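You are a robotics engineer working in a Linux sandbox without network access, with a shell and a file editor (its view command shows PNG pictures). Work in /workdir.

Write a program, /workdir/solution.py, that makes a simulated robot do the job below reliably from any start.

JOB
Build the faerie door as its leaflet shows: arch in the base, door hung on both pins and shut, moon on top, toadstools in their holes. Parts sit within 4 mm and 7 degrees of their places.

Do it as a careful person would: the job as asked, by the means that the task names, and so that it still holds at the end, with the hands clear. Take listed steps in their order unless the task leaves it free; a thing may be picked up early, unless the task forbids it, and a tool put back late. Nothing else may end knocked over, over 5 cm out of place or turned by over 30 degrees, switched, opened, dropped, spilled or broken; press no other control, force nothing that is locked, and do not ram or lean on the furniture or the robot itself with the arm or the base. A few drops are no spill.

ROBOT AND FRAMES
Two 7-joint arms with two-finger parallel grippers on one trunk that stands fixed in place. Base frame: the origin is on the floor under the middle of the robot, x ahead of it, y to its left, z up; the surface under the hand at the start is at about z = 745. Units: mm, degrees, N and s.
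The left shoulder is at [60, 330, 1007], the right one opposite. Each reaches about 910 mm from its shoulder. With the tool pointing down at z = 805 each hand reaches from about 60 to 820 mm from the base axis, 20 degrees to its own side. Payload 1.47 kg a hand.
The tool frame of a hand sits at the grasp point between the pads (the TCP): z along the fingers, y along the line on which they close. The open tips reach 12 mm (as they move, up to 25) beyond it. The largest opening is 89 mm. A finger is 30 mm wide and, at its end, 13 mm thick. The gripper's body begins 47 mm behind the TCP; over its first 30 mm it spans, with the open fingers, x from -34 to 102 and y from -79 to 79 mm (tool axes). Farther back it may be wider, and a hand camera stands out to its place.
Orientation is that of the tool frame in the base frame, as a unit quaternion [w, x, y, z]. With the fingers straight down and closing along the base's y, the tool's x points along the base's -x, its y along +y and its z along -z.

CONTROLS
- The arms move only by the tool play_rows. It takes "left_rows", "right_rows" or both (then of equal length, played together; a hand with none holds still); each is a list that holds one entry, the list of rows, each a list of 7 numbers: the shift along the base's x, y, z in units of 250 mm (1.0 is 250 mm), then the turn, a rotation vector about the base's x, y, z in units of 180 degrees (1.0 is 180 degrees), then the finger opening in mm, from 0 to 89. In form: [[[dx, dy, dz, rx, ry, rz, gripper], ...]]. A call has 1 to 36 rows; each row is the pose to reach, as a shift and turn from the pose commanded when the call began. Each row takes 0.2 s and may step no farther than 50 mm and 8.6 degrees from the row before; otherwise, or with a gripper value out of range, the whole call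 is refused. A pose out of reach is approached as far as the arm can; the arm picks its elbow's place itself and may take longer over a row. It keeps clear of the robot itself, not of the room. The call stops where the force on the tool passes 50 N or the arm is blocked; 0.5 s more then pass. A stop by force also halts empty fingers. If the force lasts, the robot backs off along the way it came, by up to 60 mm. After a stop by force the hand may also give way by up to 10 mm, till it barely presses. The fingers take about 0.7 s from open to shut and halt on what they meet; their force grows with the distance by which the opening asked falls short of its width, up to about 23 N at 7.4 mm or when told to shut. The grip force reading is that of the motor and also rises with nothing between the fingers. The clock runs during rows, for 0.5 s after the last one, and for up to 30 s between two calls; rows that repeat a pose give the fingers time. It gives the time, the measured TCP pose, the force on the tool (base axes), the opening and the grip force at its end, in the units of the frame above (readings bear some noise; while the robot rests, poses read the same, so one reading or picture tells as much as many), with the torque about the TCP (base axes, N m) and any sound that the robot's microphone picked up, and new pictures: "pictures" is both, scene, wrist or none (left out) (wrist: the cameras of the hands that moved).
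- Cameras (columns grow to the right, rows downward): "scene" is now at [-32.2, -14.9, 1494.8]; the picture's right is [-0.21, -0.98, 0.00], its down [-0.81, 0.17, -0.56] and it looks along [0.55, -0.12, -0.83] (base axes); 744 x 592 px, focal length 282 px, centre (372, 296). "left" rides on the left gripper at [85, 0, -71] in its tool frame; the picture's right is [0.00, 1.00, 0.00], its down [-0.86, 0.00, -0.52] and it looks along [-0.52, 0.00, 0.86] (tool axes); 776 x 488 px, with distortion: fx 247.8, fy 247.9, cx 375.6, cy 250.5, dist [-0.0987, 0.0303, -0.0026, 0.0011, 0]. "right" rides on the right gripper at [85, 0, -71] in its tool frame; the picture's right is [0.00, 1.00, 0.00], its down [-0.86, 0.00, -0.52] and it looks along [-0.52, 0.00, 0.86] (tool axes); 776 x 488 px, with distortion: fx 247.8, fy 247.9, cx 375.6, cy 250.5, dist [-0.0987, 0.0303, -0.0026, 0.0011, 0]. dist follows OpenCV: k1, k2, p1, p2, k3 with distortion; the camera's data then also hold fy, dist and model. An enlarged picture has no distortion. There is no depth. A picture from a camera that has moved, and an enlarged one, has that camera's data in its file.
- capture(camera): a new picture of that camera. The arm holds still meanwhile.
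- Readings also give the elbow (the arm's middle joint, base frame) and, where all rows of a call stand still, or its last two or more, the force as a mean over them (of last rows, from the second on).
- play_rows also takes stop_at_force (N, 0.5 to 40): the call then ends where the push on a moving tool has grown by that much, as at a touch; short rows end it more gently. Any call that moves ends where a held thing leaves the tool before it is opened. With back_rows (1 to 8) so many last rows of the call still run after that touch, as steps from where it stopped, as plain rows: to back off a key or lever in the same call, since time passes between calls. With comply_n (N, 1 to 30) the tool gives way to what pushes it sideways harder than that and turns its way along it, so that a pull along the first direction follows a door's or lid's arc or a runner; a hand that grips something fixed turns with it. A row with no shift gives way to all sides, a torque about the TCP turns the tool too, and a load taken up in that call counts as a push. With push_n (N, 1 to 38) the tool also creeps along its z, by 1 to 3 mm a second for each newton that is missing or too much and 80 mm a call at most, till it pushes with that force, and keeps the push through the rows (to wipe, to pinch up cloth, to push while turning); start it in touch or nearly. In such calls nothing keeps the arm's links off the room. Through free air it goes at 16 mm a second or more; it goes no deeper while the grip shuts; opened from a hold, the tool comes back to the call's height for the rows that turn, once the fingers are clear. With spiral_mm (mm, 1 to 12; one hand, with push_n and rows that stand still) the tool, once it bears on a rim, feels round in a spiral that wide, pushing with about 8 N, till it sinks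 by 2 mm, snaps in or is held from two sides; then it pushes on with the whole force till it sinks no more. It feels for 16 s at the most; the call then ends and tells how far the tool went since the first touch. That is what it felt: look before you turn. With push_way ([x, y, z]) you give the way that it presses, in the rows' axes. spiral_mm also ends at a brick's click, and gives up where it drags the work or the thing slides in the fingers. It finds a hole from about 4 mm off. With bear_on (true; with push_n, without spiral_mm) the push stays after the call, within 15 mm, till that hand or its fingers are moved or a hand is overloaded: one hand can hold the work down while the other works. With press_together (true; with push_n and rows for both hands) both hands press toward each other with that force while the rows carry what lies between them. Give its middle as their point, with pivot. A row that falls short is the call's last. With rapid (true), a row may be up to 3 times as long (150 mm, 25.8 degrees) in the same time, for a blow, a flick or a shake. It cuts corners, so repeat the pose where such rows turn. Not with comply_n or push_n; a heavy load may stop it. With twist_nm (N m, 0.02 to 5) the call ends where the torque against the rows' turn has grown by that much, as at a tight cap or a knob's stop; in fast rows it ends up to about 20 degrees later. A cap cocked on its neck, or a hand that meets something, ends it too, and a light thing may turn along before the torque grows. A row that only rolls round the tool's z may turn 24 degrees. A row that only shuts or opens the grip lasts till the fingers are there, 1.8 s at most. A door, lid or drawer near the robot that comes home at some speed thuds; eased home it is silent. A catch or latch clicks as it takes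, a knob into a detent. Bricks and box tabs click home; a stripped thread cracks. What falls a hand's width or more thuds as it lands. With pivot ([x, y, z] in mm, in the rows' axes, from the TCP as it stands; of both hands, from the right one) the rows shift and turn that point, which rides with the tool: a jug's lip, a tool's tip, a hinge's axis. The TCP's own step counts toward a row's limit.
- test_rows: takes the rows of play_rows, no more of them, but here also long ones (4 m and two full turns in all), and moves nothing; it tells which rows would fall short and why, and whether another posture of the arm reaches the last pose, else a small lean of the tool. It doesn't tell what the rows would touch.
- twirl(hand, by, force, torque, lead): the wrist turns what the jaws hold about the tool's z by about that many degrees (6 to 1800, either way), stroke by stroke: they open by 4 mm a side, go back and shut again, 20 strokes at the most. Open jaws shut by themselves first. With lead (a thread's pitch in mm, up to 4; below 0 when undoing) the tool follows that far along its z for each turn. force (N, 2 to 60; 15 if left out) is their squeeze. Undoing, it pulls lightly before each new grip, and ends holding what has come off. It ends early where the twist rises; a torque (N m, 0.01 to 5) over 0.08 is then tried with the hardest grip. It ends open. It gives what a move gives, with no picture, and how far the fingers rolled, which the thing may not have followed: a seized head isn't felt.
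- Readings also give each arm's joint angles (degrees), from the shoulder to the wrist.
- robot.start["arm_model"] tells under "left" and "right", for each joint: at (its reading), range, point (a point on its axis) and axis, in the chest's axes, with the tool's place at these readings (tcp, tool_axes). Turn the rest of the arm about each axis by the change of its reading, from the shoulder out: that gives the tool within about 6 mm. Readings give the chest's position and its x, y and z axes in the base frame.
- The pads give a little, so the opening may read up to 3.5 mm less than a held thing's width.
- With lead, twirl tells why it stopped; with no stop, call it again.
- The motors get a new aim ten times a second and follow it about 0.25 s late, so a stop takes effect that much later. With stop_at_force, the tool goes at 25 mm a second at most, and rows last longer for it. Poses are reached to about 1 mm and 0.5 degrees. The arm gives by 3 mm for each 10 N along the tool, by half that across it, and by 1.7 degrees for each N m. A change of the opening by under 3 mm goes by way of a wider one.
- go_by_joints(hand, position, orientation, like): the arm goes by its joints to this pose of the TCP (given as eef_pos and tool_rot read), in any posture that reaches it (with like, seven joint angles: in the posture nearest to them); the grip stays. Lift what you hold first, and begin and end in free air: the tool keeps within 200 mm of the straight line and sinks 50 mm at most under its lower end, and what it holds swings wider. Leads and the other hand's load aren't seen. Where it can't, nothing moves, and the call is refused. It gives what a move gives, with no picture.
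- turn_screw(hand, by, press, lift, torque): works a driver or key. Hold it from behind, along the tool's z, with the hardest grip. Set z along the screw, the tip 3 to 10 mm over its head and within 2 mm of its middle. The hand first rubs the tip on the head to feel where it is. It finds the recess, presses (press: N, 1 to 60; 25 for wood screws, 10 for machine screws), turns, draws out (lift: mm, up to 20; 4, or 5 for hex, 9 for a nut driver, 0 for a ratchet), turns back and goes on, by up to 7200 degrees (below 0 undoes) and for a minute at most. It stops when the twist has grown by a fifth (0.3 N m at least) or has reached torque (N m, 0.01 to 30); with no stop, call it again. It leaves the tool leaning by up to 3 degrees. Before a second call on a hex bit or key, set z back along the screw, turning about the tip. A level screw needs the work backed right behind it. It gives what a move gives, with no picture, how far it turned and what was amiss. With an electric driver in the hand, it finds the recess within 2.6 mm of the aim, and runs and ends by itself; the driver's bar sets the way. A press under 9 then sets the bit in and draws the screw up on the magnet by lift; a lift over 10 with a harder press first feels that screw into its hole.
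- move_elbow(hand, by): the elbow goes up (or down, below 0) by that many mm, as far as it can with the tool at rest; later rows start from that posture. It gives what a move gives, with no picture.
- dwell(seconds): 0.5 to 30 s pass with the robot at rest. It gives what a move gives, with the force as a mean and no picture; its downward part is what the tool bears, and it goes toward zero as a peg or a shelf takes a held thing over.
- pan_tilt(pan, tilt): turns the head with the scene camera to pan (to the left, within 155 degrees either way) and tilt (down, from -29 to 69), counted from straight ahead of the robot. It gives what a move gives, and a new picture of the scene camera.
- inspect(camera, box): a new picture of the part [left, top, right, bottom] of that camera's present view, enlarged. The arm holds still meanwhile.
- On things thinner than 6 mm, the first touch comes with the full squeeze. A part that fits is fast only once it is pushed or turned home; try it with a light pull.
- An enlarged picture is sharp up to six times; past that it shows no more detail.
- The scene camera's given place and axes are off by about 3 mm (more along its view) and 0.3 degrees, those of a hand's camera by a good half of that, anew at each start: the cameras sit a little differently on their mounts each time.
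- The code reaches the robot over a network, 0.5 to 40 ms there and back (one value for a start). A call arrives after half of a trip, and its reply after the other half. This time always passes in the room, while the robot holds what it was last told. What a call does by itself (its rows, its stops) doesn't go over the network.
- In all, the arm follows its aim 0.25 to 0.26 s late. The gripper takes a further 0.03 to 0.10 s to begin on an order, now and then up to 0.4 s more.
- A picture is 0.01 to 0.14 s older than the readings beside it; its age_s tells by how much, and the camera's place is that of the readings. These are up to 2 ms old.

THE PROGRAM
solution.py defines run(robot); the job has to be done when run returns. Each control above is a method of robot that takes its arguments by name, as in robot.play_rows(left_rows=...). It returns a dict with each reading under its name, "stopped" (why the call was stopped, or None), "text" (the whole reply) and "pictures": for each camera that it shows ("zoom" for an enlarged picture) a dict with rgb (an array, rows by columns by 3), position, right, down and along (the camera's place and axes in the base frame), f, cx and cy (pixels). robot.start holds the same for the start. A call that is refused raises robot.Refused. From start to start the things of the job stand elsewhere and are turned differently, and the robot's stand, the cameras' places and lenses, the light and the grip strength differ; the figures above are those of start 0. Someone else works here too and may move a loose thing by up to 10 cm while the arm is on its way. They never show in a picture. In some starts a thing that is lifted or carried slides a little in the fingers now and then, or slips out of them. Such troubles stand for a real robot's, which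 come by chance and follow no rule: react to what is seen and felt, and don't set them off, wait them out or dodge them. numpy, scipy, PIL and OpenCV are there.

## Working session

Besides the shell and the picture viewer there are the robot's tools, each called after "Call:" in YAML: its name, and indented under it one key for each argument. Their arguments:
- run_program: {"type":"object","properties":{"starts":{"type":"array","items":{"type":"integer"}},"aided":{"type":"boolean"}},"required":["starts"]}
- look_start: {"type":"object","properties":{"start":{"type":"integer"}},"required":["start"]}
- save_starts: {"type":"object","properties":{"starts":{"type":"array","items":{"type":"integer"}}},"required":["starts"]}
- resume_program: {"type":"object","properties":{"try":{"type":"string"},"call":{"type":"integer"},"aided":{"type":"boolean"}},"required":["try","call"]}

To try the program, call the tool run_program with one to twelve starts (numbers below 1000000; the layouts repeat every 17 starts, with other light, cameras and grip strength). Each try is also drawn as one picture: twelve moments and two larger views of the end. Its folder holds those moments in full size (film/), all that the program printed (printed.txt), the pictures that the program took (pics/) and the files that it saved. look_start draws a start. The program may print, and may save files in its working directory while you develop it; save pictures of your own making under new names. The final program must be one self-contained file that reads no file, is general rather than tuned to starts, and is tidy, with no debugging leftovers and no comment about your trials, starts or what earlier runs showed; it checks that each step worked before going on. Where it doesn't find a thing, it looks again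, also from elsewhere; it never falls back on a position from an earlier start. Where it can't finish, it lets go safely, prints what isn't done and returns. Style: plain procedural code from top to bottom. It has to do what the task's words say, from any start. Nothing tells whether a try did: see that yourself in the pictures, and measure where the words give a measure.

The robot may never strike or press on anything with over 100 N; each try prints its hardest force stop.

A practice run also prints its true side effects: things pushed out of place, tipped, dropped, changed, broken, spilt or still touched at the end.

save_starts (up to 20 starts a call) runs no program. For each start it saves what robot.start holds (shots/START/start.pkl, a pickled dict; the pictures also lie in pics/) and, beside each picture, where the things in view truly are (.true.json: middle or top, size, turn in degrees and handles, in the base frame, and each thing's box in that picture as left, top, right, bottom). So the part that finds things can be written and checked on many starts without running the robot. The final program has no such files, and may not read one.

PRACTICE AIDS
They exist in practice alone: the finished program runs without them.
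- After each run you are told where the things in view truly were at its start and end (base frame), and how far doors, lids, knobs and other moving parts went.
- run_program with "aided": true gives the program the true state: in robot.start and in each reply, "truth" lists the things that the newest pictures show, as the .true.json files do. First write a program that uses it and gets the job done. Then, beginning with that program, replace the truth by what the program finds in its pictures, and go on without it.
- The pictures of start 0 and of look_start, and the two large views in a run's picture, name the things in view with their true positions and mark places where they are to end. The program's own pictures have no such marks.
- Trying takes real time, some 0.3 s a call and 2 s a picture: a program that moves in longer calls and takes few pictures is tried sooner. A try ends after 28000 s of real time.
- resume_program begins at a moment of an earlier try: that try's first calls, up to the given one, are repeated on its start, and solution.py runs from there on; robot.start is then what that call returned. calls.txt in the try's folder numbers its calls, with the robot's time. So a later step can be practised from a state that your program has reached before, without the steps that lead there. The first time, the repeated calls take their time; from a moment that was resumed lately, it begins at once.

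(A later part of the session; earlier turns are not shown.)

```bash
cd /workdir && cat dev/mk.sh && dev/mk.sh && wc -l solution.py dev/src/* && python3 -c "import ast;ast.parse(open('solution.py').read())" && ls
```

```text
#!/bin/bash
cd /workdir
if [ "$1" = final ]; then cat dev/src/[1-7]*.py > solution.py; else cat dev/src/[1-9]*.py "$@" > solution.py; fi
python3 -m py_compile solution.py && wc -l solution.py
1777 solution.py
  1777 solution.py
   162 dev/src/10_geometry.py
   111 dev/src/20_shapes.py
   266 dev/src/30_vision.py
   268 dev/src/40_arms.py
   299 dev/src/50_looking.py
   263 dev/src/60_planning.py
   303 dev/src/70_job.py
   105 dev/src/90_dev.py
  3554 total
__pycache__
dev
pics
runs
shots
solution.py
start0
```

```bash
cd /workdir && cat dev/src/10* dev/src/20*
```

```text
"""Builds the faerie door: arch, door, moon, toadstools, in the leaflet's order.

Every part has a shape model. Parts are found by colour, measured by fitting the model's
edges to pictures, and measured again in the hand just before they are lowered into place.
Poses are 4 x 4 matrices in the base frame; lengths are in mm and angles in degrees.
"""
from functools import lru_cache
from itertools import product

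import cv2
import numpy as np
from scipy.spatial import ConvexHull
from scipy.spatial.transform import Rotation

X, Y, Z = np.eye(3)
RANDOM = np.random.default_rng(0)


# ---------------------------------------------------------------- poses

def turn(axis, degrees=1.0):
    return cv2.Rodrigues(np.asarray(axis, float) * np.radians(degrees))[0]


def turn_vector(R):
    return Rotation.from_matrix(R).as_rotvec(degrees=True)


def pose(p=(0, 0, 0), R=np.eye(3)):
    T = np.eye(4)
    T[:3, :3], T[:3, 3] = R, p
    return T


def inverse(T):
    return pose(-T[:3, :3].T @ T[:3, 3], T[:3, :3].T)


def apply(T, points):
    return np.asarray(points, float) @ T[:3, :3].T + T[:3, 3]


def shifted(T, by):
    return pose(T[:3, 3] + by, T[:3, :3])


def between(A, B, share):
    spin = turn(turn_vector(B[:3, :3] @ A[:3, :3].T), share)
    return pose(A[:3, 3] + share * (B[:3, 3] - A[:3, 3]), spin @ A[:3, :3])


def unit(v):
    return v / (np.linalg.norm(v, axis=-1, keepdims=True) + 1e-12)


def angle(a, b):
    return np.degrees(np.arccos(np.clip(unit(a) @ unit(b), -1, 1)))


def apart(A, B):
    """Distance and angle between two poses."""
    return np.linalg.norm(A[:3, 3] - B[:3, 3]), np.linalg.norm(turn_vector(A[:3, :3] @ B[:3, :3].T))


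# ---------------------------------------------------------------- shape models

PAINTS = ['plain', 'stone', 'teal', 'gold', 'red', 'purple', 'moss', 'wood', 'iron', 'cream', 'paper', 'ink', 'table']


def solid(corners, paint='plain'):
    """A convex piece."""
    hull = ConvexHull(np.array(corners, float))
    planes = hull.equations[np.unique(hull.equations.round(3) + 0.0, axis=0, return_index=True)[1]]
    return dict(hull=hull, planes=planes, paint=PAINTS.index(paint))


def block(xs, ys, zs, paint='plain'):
    return solid(list(product(xs, ys, zs)), paint)


def slab(outline, ys, paint):
    """An outline in x and z, drawn out along y."""
    return solid([(x, y, z) for x, z in outline for y in ys], paint)


def arc(x, y, radius, first=0, last=360, sides=16):
    a = np.radians(np.linspace(first, last, sides + 1))
    return np.c_[np.cos(a), np.sin(a)] * radius + (x, y)


def lathe(x, y, profile, paint, sides=16):
    """A profile of (radius, z), turned about an upright axis."""
    return solid([(u, v, z) for r, z in profile for u, v in arc(x, y, r, sides=sides)[:-1]], paint)


def band(outer, inner, half, bevel, paint):
    """The strip between two lines in x and z, 2 * half thick, with bevelled edges."""
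    sections = [[(x, side * y, z) for p, q in (ends, ends[::-1]) for side in (-1, 1)
                 for (x, z), y in ((p, half - bevel), (p + (q - p) * min(bevel / np.linalg.norm(q - p), 0.3), half))]
                for ends in np.stack([outer, inner], axis=1)]
    return [solid(a + b, paint) for a, b in zip(sections, sections[1:])]


def oblong(x, y, width, depth):
    return np.array([(-1, -1), (1, -1), (1, 1), (-1, 1), (-1, -1)]) * (width / 2, depth / 2) + (x, y)


def patch(outline, z, paint, frame=np.eye(4)):
    """Edges round a hole or spot (outline anticlockwise) in a face of the given paint."""
    corners, up = apply(frame, [(u, v, z) for u, v in outline]), frame[:3, 2]
    return [(a, b, up, up, np.cross(up, unit(b - a)), PAINTS.index(paint)) for a, b in zip(corners, corners[1:])]


def gaps(shape, points):
    """About how far each point lies outside a shape; below 0 inside it."""
    beyond = points @ shape['planes'][:, :3].T + shape['planes'][:, 3]
    return np.maximum.reduceat(beyond, shape['starts'], axis=1).min(axis=1)


def least_gap(shape, T, points, most=30.0):
    """The smallest gap between a shape at T and any of the points, counted up to most."""
    local = apply(inverse(T), points)
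    near = ((local > shape['box'][0] - most) & (local < shape['box'][1] + most)).all(axis=1)
    return min(most, gaps(shape, local[near]).min()) if near.any() else most


def make_shape(solids, patches=(), step=2.0, skin_step=4.0):
    """Joins convex pieces, and spreads sample points over their skin and along their edges."""
    shape = dict(planes=np.vstack([s['planes'] for s in solids]), solids=solids,
                 starts=np.cumsum([0] + [len(s['planes']) for s in solids[:-1]]),
                 corners=np.vstack([s['hull'].points for s in solids]))
    edges, skin = [], []
    for piece in solids:
        hull = piece['hull']
        normals, facets = hull.equations[:, :3], hull.points[hull.simplices]
        for i, k in product(range(len(normals)), range(3)):
            j = hull.neighbors[i, k]
            if j > i and normals[i] @ normals[j] < 0.9999:
                a, b = np.delete(facets[i], k, axis=0)
                edges.append((a, b, normals[i], normals[j], unit(normals[i] + normals[j]), piece['paint']))
        areas = np.linalg.norm(np.cross(facets[:, 1] - facets[:, 0], facets[:, 2] - facets[:, 0]), axis=1)
        pick = RANDOM.choice(len(areas), int(hull.area / skin_step ** 2) + 1, p=areas / areas.sum())
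        points = np.einsum('ni,nij->nj', RANDOM.dirichlet([1, 1, 1], len(pick)), facets[pick])
        skin.append(np.c_[points, normals[pick], np.full(len(pick), piece['paint'])])
    samples = []
    for a, b, n1, n2, out, paint in edges + list(patches):
        count = max(1, round(np.linalg.norm(b - a) / step))
        samples += [[*(a + (b - a) * (i + 0.5) / count), *unit(b - a), *n1, *n2, *out, paint] for i in range(count)]
    samples, skin = np.array(samples), RANDOM.permutation(np.vstack(skin))
    at, n1, n2 = samples[:, :3], samples[:, 6:9], samples[:, 9:12]
    bare = (gaps(shape, at + 0.1 * n1 - 0.05 * n2) > 0) & (gaps(shape, at + 0.1 * n2 - 0.05 * n1) > 0)
    shape['edges'] = samples[bare | (n1 == n2).all(axis=1)]
    shape['skin'] = skin[gaps(shape, skin[:, :3] + 0.1 * skin[:, 3:6]) > 0]
    shape['box'] = shape['corners'].min(axis=0), shape['corners'].max(axis=0)
    shape['points'] = np.vstack([np.unique(shape['corners'].round(1), axis=0), RANDOM.permutation(shape['edges'])[:400, :3],
                                 shape['skin'][:300, :3]])
    shape['paint'] = solids[0]['paint']
    shape['middle'] = shape['skin'][shape['skin'][:, 6] == shape['paint'], :3].mean(axis=0)
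    shape['radius'] = np.linalg.norm(shape['corners'] - shape['middle'], axis=1).max()
    return shape


# In a part's own frame x points to the right, y to the back and z up from its foot.
HINGE_ON_ARCH = np.array([-47.0, -16.45, 18])
HINGE_ON_DOOR = np.array([-47.1, -4.1, 0])


def arch_shape():
    x, y, _ = HINGE_ON_ARCH
    outer, inner = ([(r, 0), *arc(0, 94.3, r, 0, 180, 14), (-r, 0)] for r in (56, 34.1))
    solids = band(outer, inner, 8, 1, 'stone')
    solids += [block((-8.8, 8.8), (-8, 8), (148, 153), 'stone'), block((-2.4, 2.4), (-2.4, 2.4), (153, 161.5), 'iron')]
    for ledge, tip in ((36, 47.1), (86, 101.2)):
        solids += [block((x - 4.4, x + 4.4), (y - 4.3, -8), (ledge - 4.3, ledge), 'iron'),
                   lathe(x, y, [(1.9, ledge), (1.9, tip - 2), (0.7, tip)], 'iron', 8)]
    return make_shape(solids)


def door_shape():
    x, y, _ = HINGE_ON_DOOR
    solids = [slab([(-37, 0), (37, 0), *arc(0, 76, 37, 0, 180, 12)], (-2.9, 2.9), 'teal')]
    for z in (22, 72):
        solids += [block((x + 4, 8), (-5, -2.9), (z - 3, z + 3), 'iron'), lathe(x, y, [(5.95, z - 4), (5.95, z + 4)], 'iron')]
    knob = lathe(27.1, 48, [(5, 9), (5, 12), (3, 13)], 'gold', 12)['hull'].points
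    return make_shape(solids + [solid(knob @ turn(X, 90).T, 'gold')], step=1.5, skin_step=2)


def moon_shape():
    solids = band(arc(0, 29.85, 20.05, 164, 376, 14), arc(0, 39.1, 18.4, 189, 351, 14), 5.5, 0.8, 'gold')
    return make_shape(solids + [block((-8.95, 8.95), (-6.95, 6.95), (0, 10.9), 'gold')], step=1, skin_step=2)


def toadstool_shape(paint, radius, stem, neck, rim, top):
    cap = [(0.93 * radius, neck), *arc(0, rim, (radius, top - rim), 0, 78, 6), (0.1, top)]
    stalk = [(stem - 0.8, 0), (stem, 0.8), (stem, neck)]
    return dict(make_shape([lathe(0, 0, cap, paint, 24), lathe(0, 0, stalk, 'cream', 12)], step=1.5, skin_step=2.5), round=True)


def base_shape():
    left = [(-49.7, -65.8), (-82.6, -57.2), (-89, -51.5), (-100.7, -11.6), (-96.1, 37.7), (-91.2, 46.2), (-71, 63)]
    right = [(51.8, -66.7), (86.6, -54), (91.1, -47.5), (99.9, -8), (94.6, 40.8), (92, 47.3), (70, 63.9)]
    solids = [solid([(k * x, k * y, z) for x, y in half + [(0, -61.8), (0, 68)] for k, z in layers], paint)
              for paint, layers in (('moss', ((1, 13), (1, 27), (0.985, 28))), ('plain', ((1, 0), (1, 13))))
              for half in (left, right)]
    holes = [oblong(-45, 32, 23.2, 17.3), oblong(45, 32, 23.2, 17.3), arc(-73.9, -28, 5.8), arc(68, -26, 7.6)]
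    stones = [arc(-0.1, -2, (22.9, 12.7), sides=9), arc(-12.1, -29.9, (16.1, 8.95), sides=9),
              arc(13.9, -45.9, (13.4, 7.45), sides=9)]
    patches = [e for hole in holes for e in patch(hole, 27.2, 'moss')]
    patches += [e for stone in stones for e in patch(stone, 28.8, 'moss')]
    return make_shape(solids, patches, step=3, skin_step=8)


def board_shape():
    racks = [((-198, -62), (53, 87)), ((-158, -96.5), (-56, -43.7)), ((-158, -96.5), (-36.4, -24.3)), ((75, 195), (-112, -78.4))]
    solids = [block((-230, 230), (-140, 140), (0, 9), 'wood')] + [block(xs, ys, (9, 21), 'wood') for xs, ys in racks]
    holes = [arc(100, -95.2, 7.8), arc(170, -95.2, 5.9)]
    shape = make_shape(solids, [e for hole in holes for e in patch(hole, 21, 'wood')], step=5, skin_step=16)
    around = [(x, y, 0, *Z, PAINTS.index('table')) for x in range(-275, 276, 10) for y in range(-185, 186, 10)
              if abs(x) > 235 or abs(y) > 145]
    return dict(shape, skin=RANDOM.permutation(np.vstack([shape['skin'], around])))


def leaflet_shape():
    """The leaning sheet on its stand, with its darkest prints."""
    sheet = pose((0, -91, 2), turn(X, -27))
    prints = [((-192, -105), (180, 208)), ((62, 188), (22, 106)), ((-75, 22), (16, 46)), ((-55, -6), (46, 104)),
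              ((35, 68), (192, 230))]
    solids = [slab([(-210, 0), (210, 0), (-210, 298), (210, 298)], (0, 4), 'paper')]
    solids += [block(us, (-0.3, 0), vs, 'ink') for us, vs in prints]
    solids = [solid(apply(sheet, piece['hull'].points), PAINTS[piece['paint']]) for piece in solids]
    stand = solid([(x, y, z) for x in (-205, 205) for y, z in ((-86, 0), (97, 0), (46, 255))])
    shape = make_shape(solids + [stand], step=8, skin_step=12)
    front = shape['skin'][shape['skin'][:, 3:6] @ sheet[:3, 1] < -0.9]
    ink = front[front[:, 6] == PAINTS.index('ink')]
    return dict(shape, skin=RANDOM.permutation(np.vstack([front] + [ink] * 4)))


SHAPES = dict(arch=arch_shape(), door=door_shape(), moon=moon_shape(), base=base_shape(), board=board_shape(),
              red=toadstool_shape('red', 24, 7, 58.3, 62.7, 76), purple=toadstool_shape('purple', 18, 5.2, 44.6, 48, 58.3),
              leaflet=leaflet_shape())
ARM_LINK = make_shape([lathe(0, 0, [(65, -50), (65, 400)], 'plain', 8)], step=500, skin_step=200)

# Room to keep out of. The table, the clutter beyond the board's ends and the space over things not yet
# found are placed by the board; the walls and the robot's own stands are in the base frame.
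ZONES = dict(table=[block((-900, 900), (-900, 900), (-300, 0))], unknown=[block((-330, 330), (-600, 600), (0, 190))],
             clutter=[solid([(x, side * y, z) for x in (-300, 300) for y, z in ((330, 0), (330, 60), (385, 115), (900, 115), (900, 0))])
                      for side in (-1, 1)],
             walls=[block((-500, 1500), (side * 540, side * 900), (0, 2000)) for side in (-1, 1)]
             + [lathe(x, y, [(r, 0), (r, top)], 'plain', 8) for x, y, r, top in ((60, 330, 85, 1100), (60, -330, 85, 1100), (-20, 0, 70, 1600))])
SHAPES.update({name: make_shape(solids, step=500, skin_step=200) for name, solids in ZONES.items()})


def fingertip(opening):
    """How far the fingertips reach beyond the TCP; they swing on links."""
    return np.sqrt(55 ** 2 - (opening / 2 - 9) ** 2) - 30.3


@lru_cache(maxsize=None)
def hand_shape(opening):
    """Fingers, links, body, wrist and camera, in the tool frame."""
    tip, solids = fingertip(opening), []
    for side in (-1, 1):
        y = side * (opening / 2 + np.array([0, 6, 13, 16, 31]))
        pad = [(-16, tip - 40), (16, tip - 40), (16, tip - 2.5), (13.5, tip), (-13.5, tip), (-16, tip - 2.5)]
        solids += [slab(pad, y[[0, 1]], 'plain'), block((-10, 10), y[[1, 2]], (tip - 40, tip - 7)),
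                   solid([(x, v, tip + z) for x in (-15, 15) for v, z in
                          ((y[0], -40), (y[3], -40), (y[4], -60), (y[4], -68), (y[0], -68))])]
    solids += [block((-32, 34), (-54, 54), (-150, -47)), block((-9, 9), (-86, 86), (-100, -43)),
               block((-60, -32), (-20, 20), (-150, -78)), lathe(0, 0, [(48, -250), (48, -150)], 'plain', 8),
               solid([(x, y, z) for y in (-15, 15) for x, z in ((70, -74), (98, -61), (108, -88), (34, -140), (34, -110))])]
    return make_shape(solids, step=6, skin_step=14)
```

```bash
cd /workdir && cat dev/src/30* 
```

```text
# ---------------------------------------------------------------- pictures

# Hue, saturation and brightness of each paint, with the table top taken as white.
COLOURS = dict(stone=((12, 68), (0.07, 0.33), (0.15, 0.85)), teal=((155, 205), (0.27, 2), (0.12, 2)),
               gold=((30, 54), (0.64, 2), (0.15, 3)), red=((-14, 14), (0.5, 2), (0.15, 3)),
               purple=((252, 305), (0.24, 2), (0.12, 2)), moss=((64, 100), (0.27, 0.62), (0.12, 0.9)),
               wood=((20, 46), (0.27, 0.64), (0.4, 3)), iron=((-180, 540), (-1, 2), (-1, 0.27)),
               cream=((22, 62), (0.1, 0.33), (0.55, 3)), paper=((-180, 540), (-1, 0.2), (0.95, 3)),
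               ink=((-180, 540), (-1, 2), (-1, 0.6)), table=((-180, 540), (-1, 0.14), (0.55, 1.5)), plain=((0, 0), (2, 2), (0, 0)))


def likeness(rgb, paint):
    """From 0 to 1: how much each colour looks like a paint."""
    h, s, v = np.moveaxis(cv2.cvtColor(rgb, cv2.COLOR_RGB2HSV), -1, 0)
    hues, sats, values = COLOURS[PAINTS[paint]]
    h = (h - np.mean(hues) + 180) % 360 - 180 + np.mean(hues)
    like = 1.0
    for channel, (low, high), soft in ((h, hues, 8), (s, sats, 0.07), (v, values, 0.14)):
        like = like * np.clip(np.minimum(channel - low, high - channel) / soft + 0.5, 0, 1)
    return like.astype(np.float32)


def paint_map(shot, paint):
    if paint not in shot['maps']:
        shot['maps'][paint] = likeness(shot['rgb'], paint)
    return shot['maps'][paint]


def project(shot, points):
    """Pixels and depths of points in the base frame."""
    local = apply(inverse(shot['camera']), points)
    depth = np.maximum(local[..., 2], 1.0)
    return local[..., :2] / depth[..., None] * shot['f'] + shot['centre'], depth


def rays(shot, pixels):
    local = np.c_[(np.reshape(pixels, (-1, 2)) - shot['centre']) / shot['f'], np.ones(np.size(pixels) // 2)]
    return unit(local @ shot['camera'][:3, :3].T)


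def at_height(shot, pixels, z):
    eye, ways = shot['camera'][:3, 3], rays(shot, pixels)
    return eye + ways * ((z - eye[2]) / np.minimum(ways[:, 2:], -0.01))


def framed(shot, pixels, margin=0):
    return ((pixels >= margin) & (pixels <= np.array(shot['rgb'].shape[1::-1]) - 1 - margin)).all(axis=-1)


def lookup(image, pixels, outside=0.0):
    u, v = np.moveaxis(np.rint(np.clip(pixels, -1, 9999)).astype(int), -1, 0)
    inside = (u >= 0) & (v >= 0) & (u < image.shape[1]) & (v < image.shape[0])
    return np.where(inside, image[v * inside, u * inside], outside)


def outline_mask(shot, shape, T, grow=0):
    mask = np.zeros(shot['rgb'].shape[:2], np.uint8)
    for piece in shape['solids']:
        pixels, depth = project(shot, apply(T, piece['hull'].points))
        if depth.min() > 10:
            cv2.fillConvexPoly(mask, cv2.convexHull(np.rint(pixels).astype(np.int32)), 1)
    return cv2.dilate(mask, np.ones((2 * grow + 1,) * 2, np.uint8)) > 0


def hidden(points, eye, things):
    """Which points lie behind one of the (shape, pose) things, seen from the eye."""
    blocked = np.zeros(len(points), bool)
    starts, ends = points + 2.0 * unit(eye - points), eye + 30.0 * unit(points - eye)
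    for shape, T in things:
        middle = apply(T, shape['middle'])
        near = np.linalg.norm(np.cross(unit(points - eye), middle - eye), axis=1) < shape['radius']
        normals, offsets = shape['planes'][:, :3], shape['planes'][:, 3]
        here = apply(inverse(T), starts[near]) @ normals.T + offsets
        slope = apply(inverse(T), ends[near]) @ normals.T + offsets - here
        crossing = -here / np.where(abs(slope) < 1e-9, 1e-9, slope)
        enter = np.maximum.reduceat(np.where(slope < 0, crossing, 0), shape['starts'], axis=1).clip(0)
        leave = np.minimum.reduceat(np.where(slope >= 0, crossing, 1), shape['starts'], axis=1).clip(None, 1)
        blocked[near] |= (enter < leave).any(axis=1)
    return blocked


# ---------------------------------------------------------------- fitting a shape to pictures

def match_edges(shape, T, shot, reach, others):
    """For each edge sample in view, the likeliest places of that edge in the picture, within reach mm."""
    edges, eye = shape['edges'], shot['camera'][:3, 3]
    towards = unit(apply(inverse(T), eye) - edges[:, :3])
    n1, n2 = edges[:, 6:9], edges[:, 9:12]
    f1, f2, bend = (n1 * towards).sum(axis=1), (n2 * towards).sum(axis=1), (n1 * n2).sum(axis=1)
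    border = (f1 * f2 < 0) | ((bend > 0.9999) & (f1 > 0.2))
    crease = (bend < 0.6) & (np.minimum(f1, f2) > 0.15) & (reach < 3)
    points = apply(T, edges[:, :3])
    use = (border | crease) & (abs((edges[:, 3:6] * towards).sum(axis=1)) < 0.97) & framed(shot, project(shot, points)[0], 4)
    use[use] = ~hidden(points[use], eye, [(shape, T), *others, *shot['hands']])
    edges, points, border = edges[use], points[use], border[use]
    if not len(edges):
        return None
    pixels, depth = project(shot, points)
    along = unit(project(shot, points + 0.1 * edges[:, 3:6] @ T[:3, :3].T)[0] - pixels)
    across = along[:, ::-1] * (1, -1)
    outward = project(shot, points + 0.1 * edges[:, 12:15] @ T[:3, :3].T)[0] - pixels
    across *= np.where((across * outward).sum(axis=1) < 0, -1, 1)[:, None]
    pitch = np.maximum(reach * shot['f'] / depth / 14, 0.6)
    offsets = pitch[:, None] * np.arange(-18, 19)
    profile = 0
    for aside in (-1.5, 0, 1.5):
        grid = ((pixels + aside * along)[:, None] + offsets[..., None] * across[:, None]).astype(np.float32)
        profile = profile + cv2.remap(shot['rgb'], grid, None, cv2.INTER_LINEAR, borderMode=cv2.BORDER_REPLICATE) / 3
    like = np.zeros(offsets.shape, np.float32)
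    for paint in np.unique(edges[:, 15]).astype(int):
        like[edges[:, 15] == paint] = likeness(profile[edges[:, 15] == paint], paint)
    rise = np.linalg.norm(profile[:, 5:-3] - profile[:, 3:-5], axis=2)
    contrast = rise / (profile[:, 4:-4].mean(axis=2) + 0.15)
    ends_here = like[:, :-8] * (1 - like[:, 8:])
    worth = contrast ** 2 / (contrast ** 2 + 0.12 ** 2) * np.where(border[:, None], 0.25 + 0.75 * ends_here, 0.3)
    before, peak, after = rise[:, :-2], rise[:, 1:-1], rise[:, 2:]
    worth = worth[:, 1:-1] * ((peak >= before) & (peak > after)) * np.sqrt(peak / (peak.max(axis=1, keepdims=True) + 1e-6))
    place = offsets[:, 5:-5] + pitch[:, None] * (after - before) / (2 * np.maximum(2 * peak - before - after, 1e-6))
    best = np.argsort(-worth, axis=1)[:, :3]
    return dict(shot=shot, local=edges[:, :3], across=across, border=border, worth=np.take_along_axis(worth, best, 1),
                place=np.take_along_axis(place, best, 1) + (pixels * across).sum(axis=1)[:, None])


def misfits(match, T, spread):
    """Each sample's distance to its best match in mm, that match's weight, and the way to move it there."""
    shot, across = match['shot'], match['across']
    points = apply(T, match['local'])
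    pixels, depth = project(shot, points)
    miss = (match['place'] - (pixels * across).sum(axis=1)[:, None]) * (depth / shot['f'])[:, None]
    spread = np.maximum(spread, 0.6 * depth / shot['f'])[:, None]
    weight = match['worth'] / (1 + (miss / spread) ** 2) ** 2
    pick = np.arange(len(miss)), weight.argmax(axis=1)
    ways = np.c_[across, -((pixels - shot['centre']) * across).sum(axis=1) / shot['f']] @ shot['camera'][:3, :3].T
    return miss[pick], weight[pick], points, ways


def fit(shape, T, shots, reaches=(6, 3, 1.5), doubt=(20, 20, 20, 20, 20, 20), axes=np.eye(3), others=(), mount=0):
    """Moves a shape from T till its edges lie on those in the pictures.

    doubt says how far T may be off along and about the given axes. With mount over 0, the camera's
    place on its mount is fitted too. Gives the pose, the share of edges that were met, and the mount's correction.
    """
    frame = np.kron(np.eye(2), axes)
    prior = np.diag(np.r_[np.zeros(6), 1 / (mount * np.array([2, 2, 3, 0.2, 0.2, 0.2]) + 1e-4) ** 2])
    prior[:6, :6] = frame @ np.diag(1 / np.array(doubt, float) ** 2) @ frame.T
    if 'round' in shape:
        prior[3:6, 3:6] += 100 * np.outer(T[:3, 2], T[:3, 2])
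    moved, matches, correction = np.zeros(12), [], np.eye(4)
    cameras, shots = [shot['camera'] for shot in shots], [dict(shot) for shot in shots]
    for reach in reaches:
        matches = [m for m in (match_edges(shape, T, shot, reach, others) for shot in shots) if m]
        for spread in reach * np.array([0.8, 0.55, 0.4, 0.3, 0.25]):
            middle = apply(T, shape['middle'])
            normal, pull = prior.copy(), -prior @ moved
            for match in matches:
                miss, weight, points, ways = misfits(match, T, spread)
                eye, axes_of_camera = match['shot']['camera'][:3, 3], match['shot']['camera'][:3, :3]
                J = np.c_[ways, np.radians(np.cross(points - middle, ways)), -ways @ axes_of_camera,
                          -np.radians(np.cross(points - eye, ways)) @ axes_of_camera]
                normal += J.T * weight @ J / 0.7 ** 2
                pull += J.T * weight @ miss / 0.7 ** 2
            step = np.linalg.solve(normal, pull)
            moved += step
            T = pose(middle + step[:3], turn(step[3:6])) @ shifted(T, -middle)
            correction = pose(moved[6:9], turn(moved[9:]))
            for shot, camera in zip(shots, cameras):
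                shot['camera'] = camera @ correction
    met = [misfits(match, T, 0.6)[1][match['border']] for match in matches]
    met = np.concatenate(met + [np.zeros(5)])
    return T, float(np.minimum(met * 2, 1).mean()), correction


def colour_share(shape, T, shots, others, paint):
    """Of the shape's visible skin that has this paint, the share that shows it in the pictures; a half if none is visible."""
    skin = shape['skin'][shape['skin'][:, 6] == paint][:400]
    points, met, seen = apply(T, skin[:, :3]), 1, 2
    for shot in shots:
        eye, pixels = shot['camera'][:3, 3], project(shot, points)[0]
        facing = (skin[:, 3:6] @ T[:3, :3].T * unit(eye - points)).sum(axis=1).clip(0) * framed(shot, pixels)
        facing[facing > 0] *= ~hidden(points[facing > 0], eye, [(shape, T), *others, *shot['hands']])
        met, seen = met + facing @ lookup(paint_map(shot, paint), pixels), seen + facing.sum()
    return float(met / seen)


# ---------------------------------------------------------------- searching pictures for a shape

def evidence(shape, shot, others):
    """For each paint of a shape: 1 where the picture shows it, -1 where it shows that the shape is not there."""
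    maps = np.array([paint_map(shot, paint) for paint in np.unique(painted(shape)[:, 6]).astype(int)])
    against = 1 - maps.max(axis=0)
    for other, T in [*others, *shot['hands']]:
        against[outline_mask(shot, other, T, 2)] = 0
    return maps - against


def painted(shape):
    return shape['skin'][shape['skin'][:, 6] != PAINTS.index('plain')]


def shrunk(image, shot, mm):
    """A picture averaged over cells some mm wide and framed with zeros, and the cells' width in pixels."""
    cell = max(1, round(mm * shot['f'] / shot['range']))
    rows, columns = np.array(image.shape) // cell
    small = cv2.resize(image[:rows * cell, :columns * cell], (columns, rows), interpolation=cv2.INTER_AREA)
    return np.pad(cv2.blur(small, (3, 3)), 1), cell


def coverage(skin, layers, Rs, ps, shots, maps):
    """How well skin points would cover their paints in the pictures, for many poses at once."""
    total, points = 0, np.float32(np.c_[skin[:, :3], np.ones(len(skin))].T)
    for shot, (images, cell) in zip(shots, maps):
        (u0, v0), f, (_, rows, columns) = (shot['centre'] + 0.5) / cell + 1, shot['f'] / cell, images.shape
        lens = np.array([[f, 0, u0], [0, f, v0], [0, 0, 1]]) @ shot['camera'][:3, :3].T
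        away = ps - shot['camera'][:3, 3]
        matrices = np.float32(lens @ np.concatenate([Rs, away[..., None]], axis=2)).transpose(1, 0, 2)
        u, v, depth = (matrices.reshape(-1, 4) @ points).reshape(3, len(ps), -1)
        near = 1 / np.maximum(depth, 20)
        cells = (v * near).clip(0, rows - 1).astype('i4') * columns + (u * near).clip(0, columns - 1).astype('i4')
        facing = np.float32(np.einsum('pi,pij->pj', -unit(away), Rs)) @ np.float32(skin[:, 3:6].T)
        weight = facing.clip(0) * np.minimum(np.float32(shot['range']) * near, 1.3) ** 2
        total = total + (images.take(cells + layers * rows * columns) * weight).sum(axis=1)
    return 4 * total / len(skin) / len(shots)


def climb(shape, Rs, ps, shots, others, shifts=np.eye(3), turns=np.eye(3)):
    """Improves many guesses by random steps along and about the given axes; gives the best that differ."""
    middle = (ps + Rs @ shape['middle']).mean(axis=0)
    shots = [dict(shot, range=np.linalg.norm(shot['camera'][:3, 3] - middle)) for shot in shots]
    sharp, skin = [evidence(shape, shot, others) for shot in shots], painted(shape)
    layers = np.unique(skin[:, 6], return_inverse=True)[1]
    for scale, keep, count in ((0.25, 160, 70), (0.12, 60, 120), (0.06, 30, 200), (0.025, 30, 400)):
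        mm = scale * shape['radius']
        maps = [[shrunk(image, shot, mm / 5) for image in images] for shot, images in zip(shots, sharp)]
        maps = [(np.array([image for image, _ in pairs]), pairs[0][1]) for pairs in maps]
        scores = coverage(skin[:count], layers[:count], Rs, ps, shots, maps)
        for size in (1.3, 1, 0.5) * 4:
            spin = Rotation.from_rotvec(RANDOM.normal(0, 1.2 * size * scale, (len(ps), len(turns))) @ turns).as_matrix()
            new_Rs = spin @ Rs
            new_ps = ps + (Rs - new_Rs) @ shape['middle'] + RANDOM.normal(0, 0.7 * size * mm, (len(ps), len(shifts))) @ shifts
            new = coverage(skin[:count], layers[:count], new_Rs, new_ps, shots, maps)
            better = new > scores
            Rs, ps, scores = np.where(better[:, None, None], new_Rs, Rs), np.where(better[:, None], new_ps, ps), np.maximum(new, scores)
        order = np.argsort(-scores)[:keep]
        Rs, ps, scores = Rs[order], ps[order], scores[order]
    best = []
    for R, p, score in zip(Rs, ps, scores):
        if all(np.linalg.norm(p - T[:3, 3]) > 0.3 * shape['radius'] or angle(R[:, 2], T[:3, 2]) > 25 for T, _ in best):
            best.append((pose(p, R), float(score)))
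    return best[:3]


def colour_spots(shape, shots, points, others, most):
    """The points where the pictures agree best on a patch of the shape's colour."""
    score, seen = np.zeros(len(points)), np.full(len(points), 0.5)
    for shot in shots:
        like, pixels = paint_map(shot, shape['paint']), project(shot, points)[0]
        scale = shot['f'] / np.linalg.norm(shot['camera'][:3, 3] - points.mean(axis=0))
        spot, around = (cv2.blur(like, (2 * round(mm * scale) + 1,) * 2) for mm in (6, 1.5 * shape['radius']))
        open_view = ~np.any([outline_mask(shot, *thing) for thing in [*others, *shot['hands']]], axis=0)
        score += lookup(spot - around, pixels)
        seen += lookup(np.maximum(open_view, like), pixels)
    score, spots = score / seen, []
    while len(spots) < most and score.max() > 0.15:
        spots.append(points[score.argmax()])
        score[np.linalg.norm(points - spots[-1], axis=1) < 1.3 * shape['radius']] = 0
    return spots
```

```bash
cd /workdir && cat dev/src/40* 
```

```text
# ---------------------------------------------------------------- arms

HANDS = ('left', 'right')
DOWN = np.diag([-1.0, 1, -1])
# An idle hand waits here, out of the way and with its camera on the work.
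PARKED = dict(left=pose((390, 400, 1170), turn(Z, -75) @ DOWN @ turn(Y, -38)),
              right=pose((370, -330, 1170), turn(Z, 55) @ DOWN @ turn(Y, -36)))
LOWEST_JOINTS = np.array([-170, -110, -1, 15, -165, 14, -167])
HIGHEST_JOINTS = np.array([170, 110, 1, 163, 165, 160, 167])
# How near a hand may come to each thing.
MARGINS = dict(table=0.7, board=0.7, base=1, arch=1, door=2, moon=3, red=3, purple=3, leaflet=6, clutter=0, walls=0, unknown=0)

STATE = {}  # the robot, and its newest readings
GRIP = {}   # the opening last asked of each hand
HELD = {}   # for a hand that holds a part: its name, and its pose in the tool frame
WORLD = {}  # the pose of each thing and zone


class Setback(Exception):
    """A step did not go as planned."""


def command(control, **arguments):
    try:
        reply = getattr(STATE['robot'], control)(**arguments)
    except STATE['robot'].Refused as refusal:
        raise Setback(f'{control} was refused: {refusal}')
    STATE.update(reply)
    return reply


def tool(hand):
    w, x, y, z = STATE[hand + '_tool_rot']
    return pose(STATE[hand + '_eef_pos'], Rotation.from_quat([x, y, z, w]).as_matrix())


def joints(hand):
    return np.array(STATE[hand + '_joint angles'], float)


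def other_hand(hand):
    return HANDS[hand == 'left']


def forward(hand, q):
    """The tool's pose, and a point on and the direction of each joint's axis."""
    model = STATE['arm_model'][hand]
    R, p = np.array(STATE['chest axes'], float).T, np.array(STATE['chest position'], float)
    points, axes = [], []
    for point, axis, change in zip(np.array(model['point']), np.array(model['axis']), q - model['at']):
        points.append(R @ point + p)
        axes.append(R @ axis)
        R = R @ turn(axis, change)
        p = points[-1] - R @ point
    return pose(R @ model['tcp'] + p, R @ np.array(model['tool_axes']).T), np.array(points), np.array(axes)


def shoulder(hand):
    return STATE['chest position'] + np.array(STATE['arm_model'][hand]['point'][0]) @ STATE['chest axes']


def solve(hand, T, q):
    """Joint angles near q that bring the tool to T with the elbow upright, or None."""
    free = np.array([1, 1, 0, 1, 1, 1, 1])
    q = q * free + (q[2], 0, 0, 0, 0, 0, 0)
    for _ in range(20):
        now, points, axes = forward(hand, q)
        error = np.r_[(T[:3, 3] - now[:3, 3]) / 300, cv2.Rodrigues(T[:3, :3] @ now[:3, :3].T)[0].ravel()]
        if np.linalg.norm(error) < 0.003:
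            return q
        J = np.r_[np.cross(axes, now[:3, 3] - points).T / 300, axes.T] * free
        step = J.T @ np.linalg.solve(J @ J.T + 0.002 * np.eye(6), error)
        q = q + np.degrees(step) * min(1, 0.5 / abs(step).max())
    return None


def posture(hand, T, near=None):
    """Like solve, but within the joints' ranges, or at least no farther out of them than near."""
    if near is None:
        _, points, axes = forward(hand, np.zeros(7))
        x, y, _ = apply(T, (0, 0, -250)) - points[0]
        near = np.array([np.degrees(np.arctan2(y, x)) * axes[0, 2], 0, 0, 105, 0, 75, 0])
        now, _, axes = forward(hand, near)
        twist = now[:3, :3].T @ T[:3, :3]
        spin = np.degrees(np.arctan2(twist[1, 0] - twist[0, 1], twist[0, 0] + twist[1, 1])) * (axes[6] @ now[:3, 2])
        q = solve(hand, T, near + (0, 0, 0, 0, 0, 0, spin))
        q = q if q is None else (q + 180) % 360 - 180
    else:
        q = solve(hand, T, near)
    inside = q is not None and (q > np.minimum(LOWEST_JOINTS, near - 1)).all() and (q < np.maximum(HIGHEST_JOINTS, near + 1)).all()
    return q if inside else None


def arm_balls(hand, q):
    """Centres and radii of balls that cover the forearm and wrist (the first eight), the upper arm and the hand."""
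    T, points, _ = forward(hand, q)
    forearm = [points[3] + share * (points[5] - points[3]) for share in np.linspace(0, 1, 6)]
    wrist = apply(T, [(0, 0, -265), (0, 0, -200)])
    rest = [points[1], (points[1] + points[3]) / 2, *apply(T, [(0, 0, -90), (75, 0, -90), (0, 0, -10)])]
    return np.array([*forearm, *wrist, *rest]), np.array([80, 75, 70, 65, 65, 65, 60, 55, 80, 75, 95, 45, 65])


@lru_cache(maxsize=None)
def parked_balls(hand):
    return arm_balls(hand, posture(hand, PARKED[hand]))


def room(hand, T, q, opening, load=None, ignore=(), extra=0):
    """How many mm the arm, the hand and its load have to spare, up to 25. Loose parts get an extra margin."""
    fingers, (balls, radii) = hand_shape(round(opening)), arm_balls(hand, q)
    theirs, their_radii = parked_balls(other_hand(hand))
    spare = (np.linalg.norm(balls[:, None] - theirs, axis=2) - radii[:, None] - their_radii).min()
    own = apply(T, fingers['points'])
    carried = apply(T @ load[1], SHAPES[load[0]]['points']) if load else np.zeros((0, 3))
    for name, place in WORLD.items():
        shape = SHAPES[name]
        if name in ignore or spare < 0:
            continue
        gap = min(least_gap(shape, place, carried), (gaps(shape, apply(inverse(place), balls[:8])) - radii[:8]).min())
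        if shape['radius'] < 100:
            gap = min(gap, least_gap(fingers, T, apply(place, shape['points'])))
        else:
            gap = min(gap, least_gap(shape, place, own))
        spare = min(spare, gap - MARGINS[name] - extra * (name in ('moon', 'red', 'purple')))
    return min(spare, 25.0)


def line(A, B, step=25.0, degrees=7.0):
    distance, turned = apart(A, B)
    count = int(max(distance / step, turned / degrees)) + 1
    return [between(A, B, (i + 1) / count) for i in range(count)]


def route(hand, start, q0, end, q1, opening, load=None):
    """A low path with room to spare between two poses: up, across and down. None if there is none."""
    first, last = (dict(T=T, q=q, spare=room(hand, T, q, opening, load), cost=0) for T, q in ((start, q0), (end, q1)))

    def walk(poses, q, wanted):
        for T in poses:
            before, q = q, posture(hand, T, q)
            if q is None or abs(q - before).max() > 30:
                return None
            spare = room(hand, T, q, opening, load)
            if spare < wanted(T):
                return None
        return dict(T=T, q=q, spare=spare)

    def tops(foot):
        found = [foot]
        for inward in (0, 0.5):
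            way, top = Z + inward * unit((shoulder(hand) - foot['T'][:3, 3]) * (1, 1, 0)), foot
            for rise in (30, 65, 110, 160, 220, 290):
                top = walk(line(top['T'], shifted(foot['T'], rise * way)), top['q'], lambda T: min(foot['spare'] - 1.5, 6))
                if top is None or top['T'][2, 3] > 1200:
                    break
                found.append(dict(top, cost=rise * (1 + inward)))
        return found

    def across(a, b):
        def wanted(T):
            return min([16] + [top['spare'] - 1.5 + 0.15 * np.linalg.norm((T - top['T'])[:3, 3]) for top in (a, b)])
        count = int(max(apart(a['T'], b['T'])[0] / 25, abs(b['q'] - a['q']).sum() / 7)) + 1
        qs = np.linspace(a['q'], b['q'], count + 1)[1:]
        points = np.linspace(a['T'][:3, 3], b['T'][:3, 3], count + 1)[1:]
        poses = [pose(p, forward(hand, q)[0][:3, :3]) for p, q in zip(points[:-1], qs)] + [b['T']]
        likely = all(walk([poses[i]], qs[i], wanted) for i in {count // 2, count // 4, 3 * count // 4})
        return poses if likely and walk(poses, a['q'], wanted) else None

    direct = min(first['spare'], last['spare']) > 6 and across(first, last)
    if direct:
        return direct
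    for a, b in sorted(product(tops(first), tops(last)), key=lambda pair: sum(top['cost'] - 12 * min(top['spare'], 16) for top in pair)):
        poses = across(a, b)
        if poses:
            return line(start, a['T'], 18) + [a['T']] + poses + [b['T']] + line(b['T'], end, 14)
    return None


def play(hand, poses, opening=None, **options):
    """Moves through the poses. Gives why it stopped early, or None."""
    GRIP[hand] = GRIP[hand] if opening is None else float(opening)
    for first in range(0, len(poses), 36):
        start = tool(hand)
        rows, last = [], start
        for T in poses[first:first + 36]:
            last = line(last, T, 48, 8.4)[0]
            rows.append([*((last[:3, 3] - start[:3, 3]) / 250).tolist(),
                         *(turn_vector(last[:3, :3] @ start[:3, :3].T) / 180).tolist(), GRIP[hand]])
        reply = command('play_rows', **{hand + '_rows': [rows]}, **options)
        if hand in HELD and GRIP[hand] == 0 and ('left the tool' in str(reply['stopped']) or reply[hand + '_grip_width'] < 2):
            raise Setback(f'the {HELD.pop(hand)[0]} left the fingers')
        if reply['stopped']:
            return reply['stopped']
    return None


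def follow(hand, poses, opening=None):
    stopped = play(hand, poses + poses[-1:], opening)
    distance, turned = apart(tool(hand), poses[-1])
    if stopped or distance > 8 or turned > 4:
        raise Setback(f'the {hand} arm did not get there ({stopped})')


def settle(hand, T, **options):
    """A short straight move, corrected till the tool reads T as nearly as the joints allow."""
    for _ in range(3):
        stopped = play(hand, line(tool(hand), T, 4 if options else 12, 3), **options)
        distance, turned = apart(tool(hand), T)
        if stopped or (distance < 0.8 and turned < 0.5):
            return stopped
    return None


def feel(hand, T, step, force):
    """Goes straight to T in short steps, but no farther than a touch. Gives whether it touched."""
    return bool(play(hand, line(tool(hand), T, step, 2), stop_at_force=force))


def swing(hand, T):
    """Goes to T by the joints, with the elbow upright. For free air only."""
    x, y, z, w = Rotation.from_matrix(T[:3, :3]).as_quat().tolist()
    like = posture(hand, T)
    command('go_by_joints', hand=hand, position=T[:3, 3].tolist(), orientation=[w, x, y, z],
            like=(joints(hand) if like is None else like).tolist())


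def parked(hand):
    return max(apart(tool(hand), PARKED[hand])) < 10


def travel(hand, T, opening=89):
    """Takes the hand and its load to T, with the other arm out of the way. Gives whether there was a clear path."""
    park(other_hand(hand))
    q1, load = posture(hand, T), HELD.get(hand)
    if q1 is None:
        return False
    if parked(hand):
        ready = posture(hand, pose((440, 110 if hand == 'left' else -110, WORLD['table'][2, 3] + 340), DOWN))
        swing(hand, forward(hand, np.r_[ready[:6], q1[6]])[0])
    start, q0 = tool(hand), solve(hand, tool(hand), joints(hand))
    poses = route(hand, start, joints(hand) if q0 is None else q0, T, q1, STATE[hand + '_grip_width'] if load else opening, load)
    if poses:
        follow(hand, poses, None if load else opening)
        sag = forward(hand, q1)[1][3, 2] - forward(hand, joints(hand))[1][3, 2]
        if sag > 35:
            command('move_elbow', hand=hand, by=float(sag))
    return bool(poses)


def rise(hand):
    """Takes the hand up till it is over everything on the table, and towards its shoulder where it would not reach."""
    T, height = tool(hand), WORLD['table'][2, 3] + 270
    if T[2, 3] < height - 5:
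        inward = unit((shoulder(hand) - T[:3, 3]) * (1, 1, 0))
        path = line(T, shifted(T, -min(height - T[2, 3], 30) * T[:3, 2]), 8)
        while path[-1][2, 3] < height - 5:
            steps = [shifted(path[-1], 20 * Z + mm * inward) for mm in (0, 10, 20, 30, 40)]
            postures = [solve(hand, step, joints(hand)) for step in steps]
            path.append(next((step for step, q in zip(steps, postures) if q is not None and q[3] > 40), steps[-1]))
        play(hand, path)


def park(hand):
    if not parked(hand):
        rise(hand)
        swing(hand, PARKED[hand])
```

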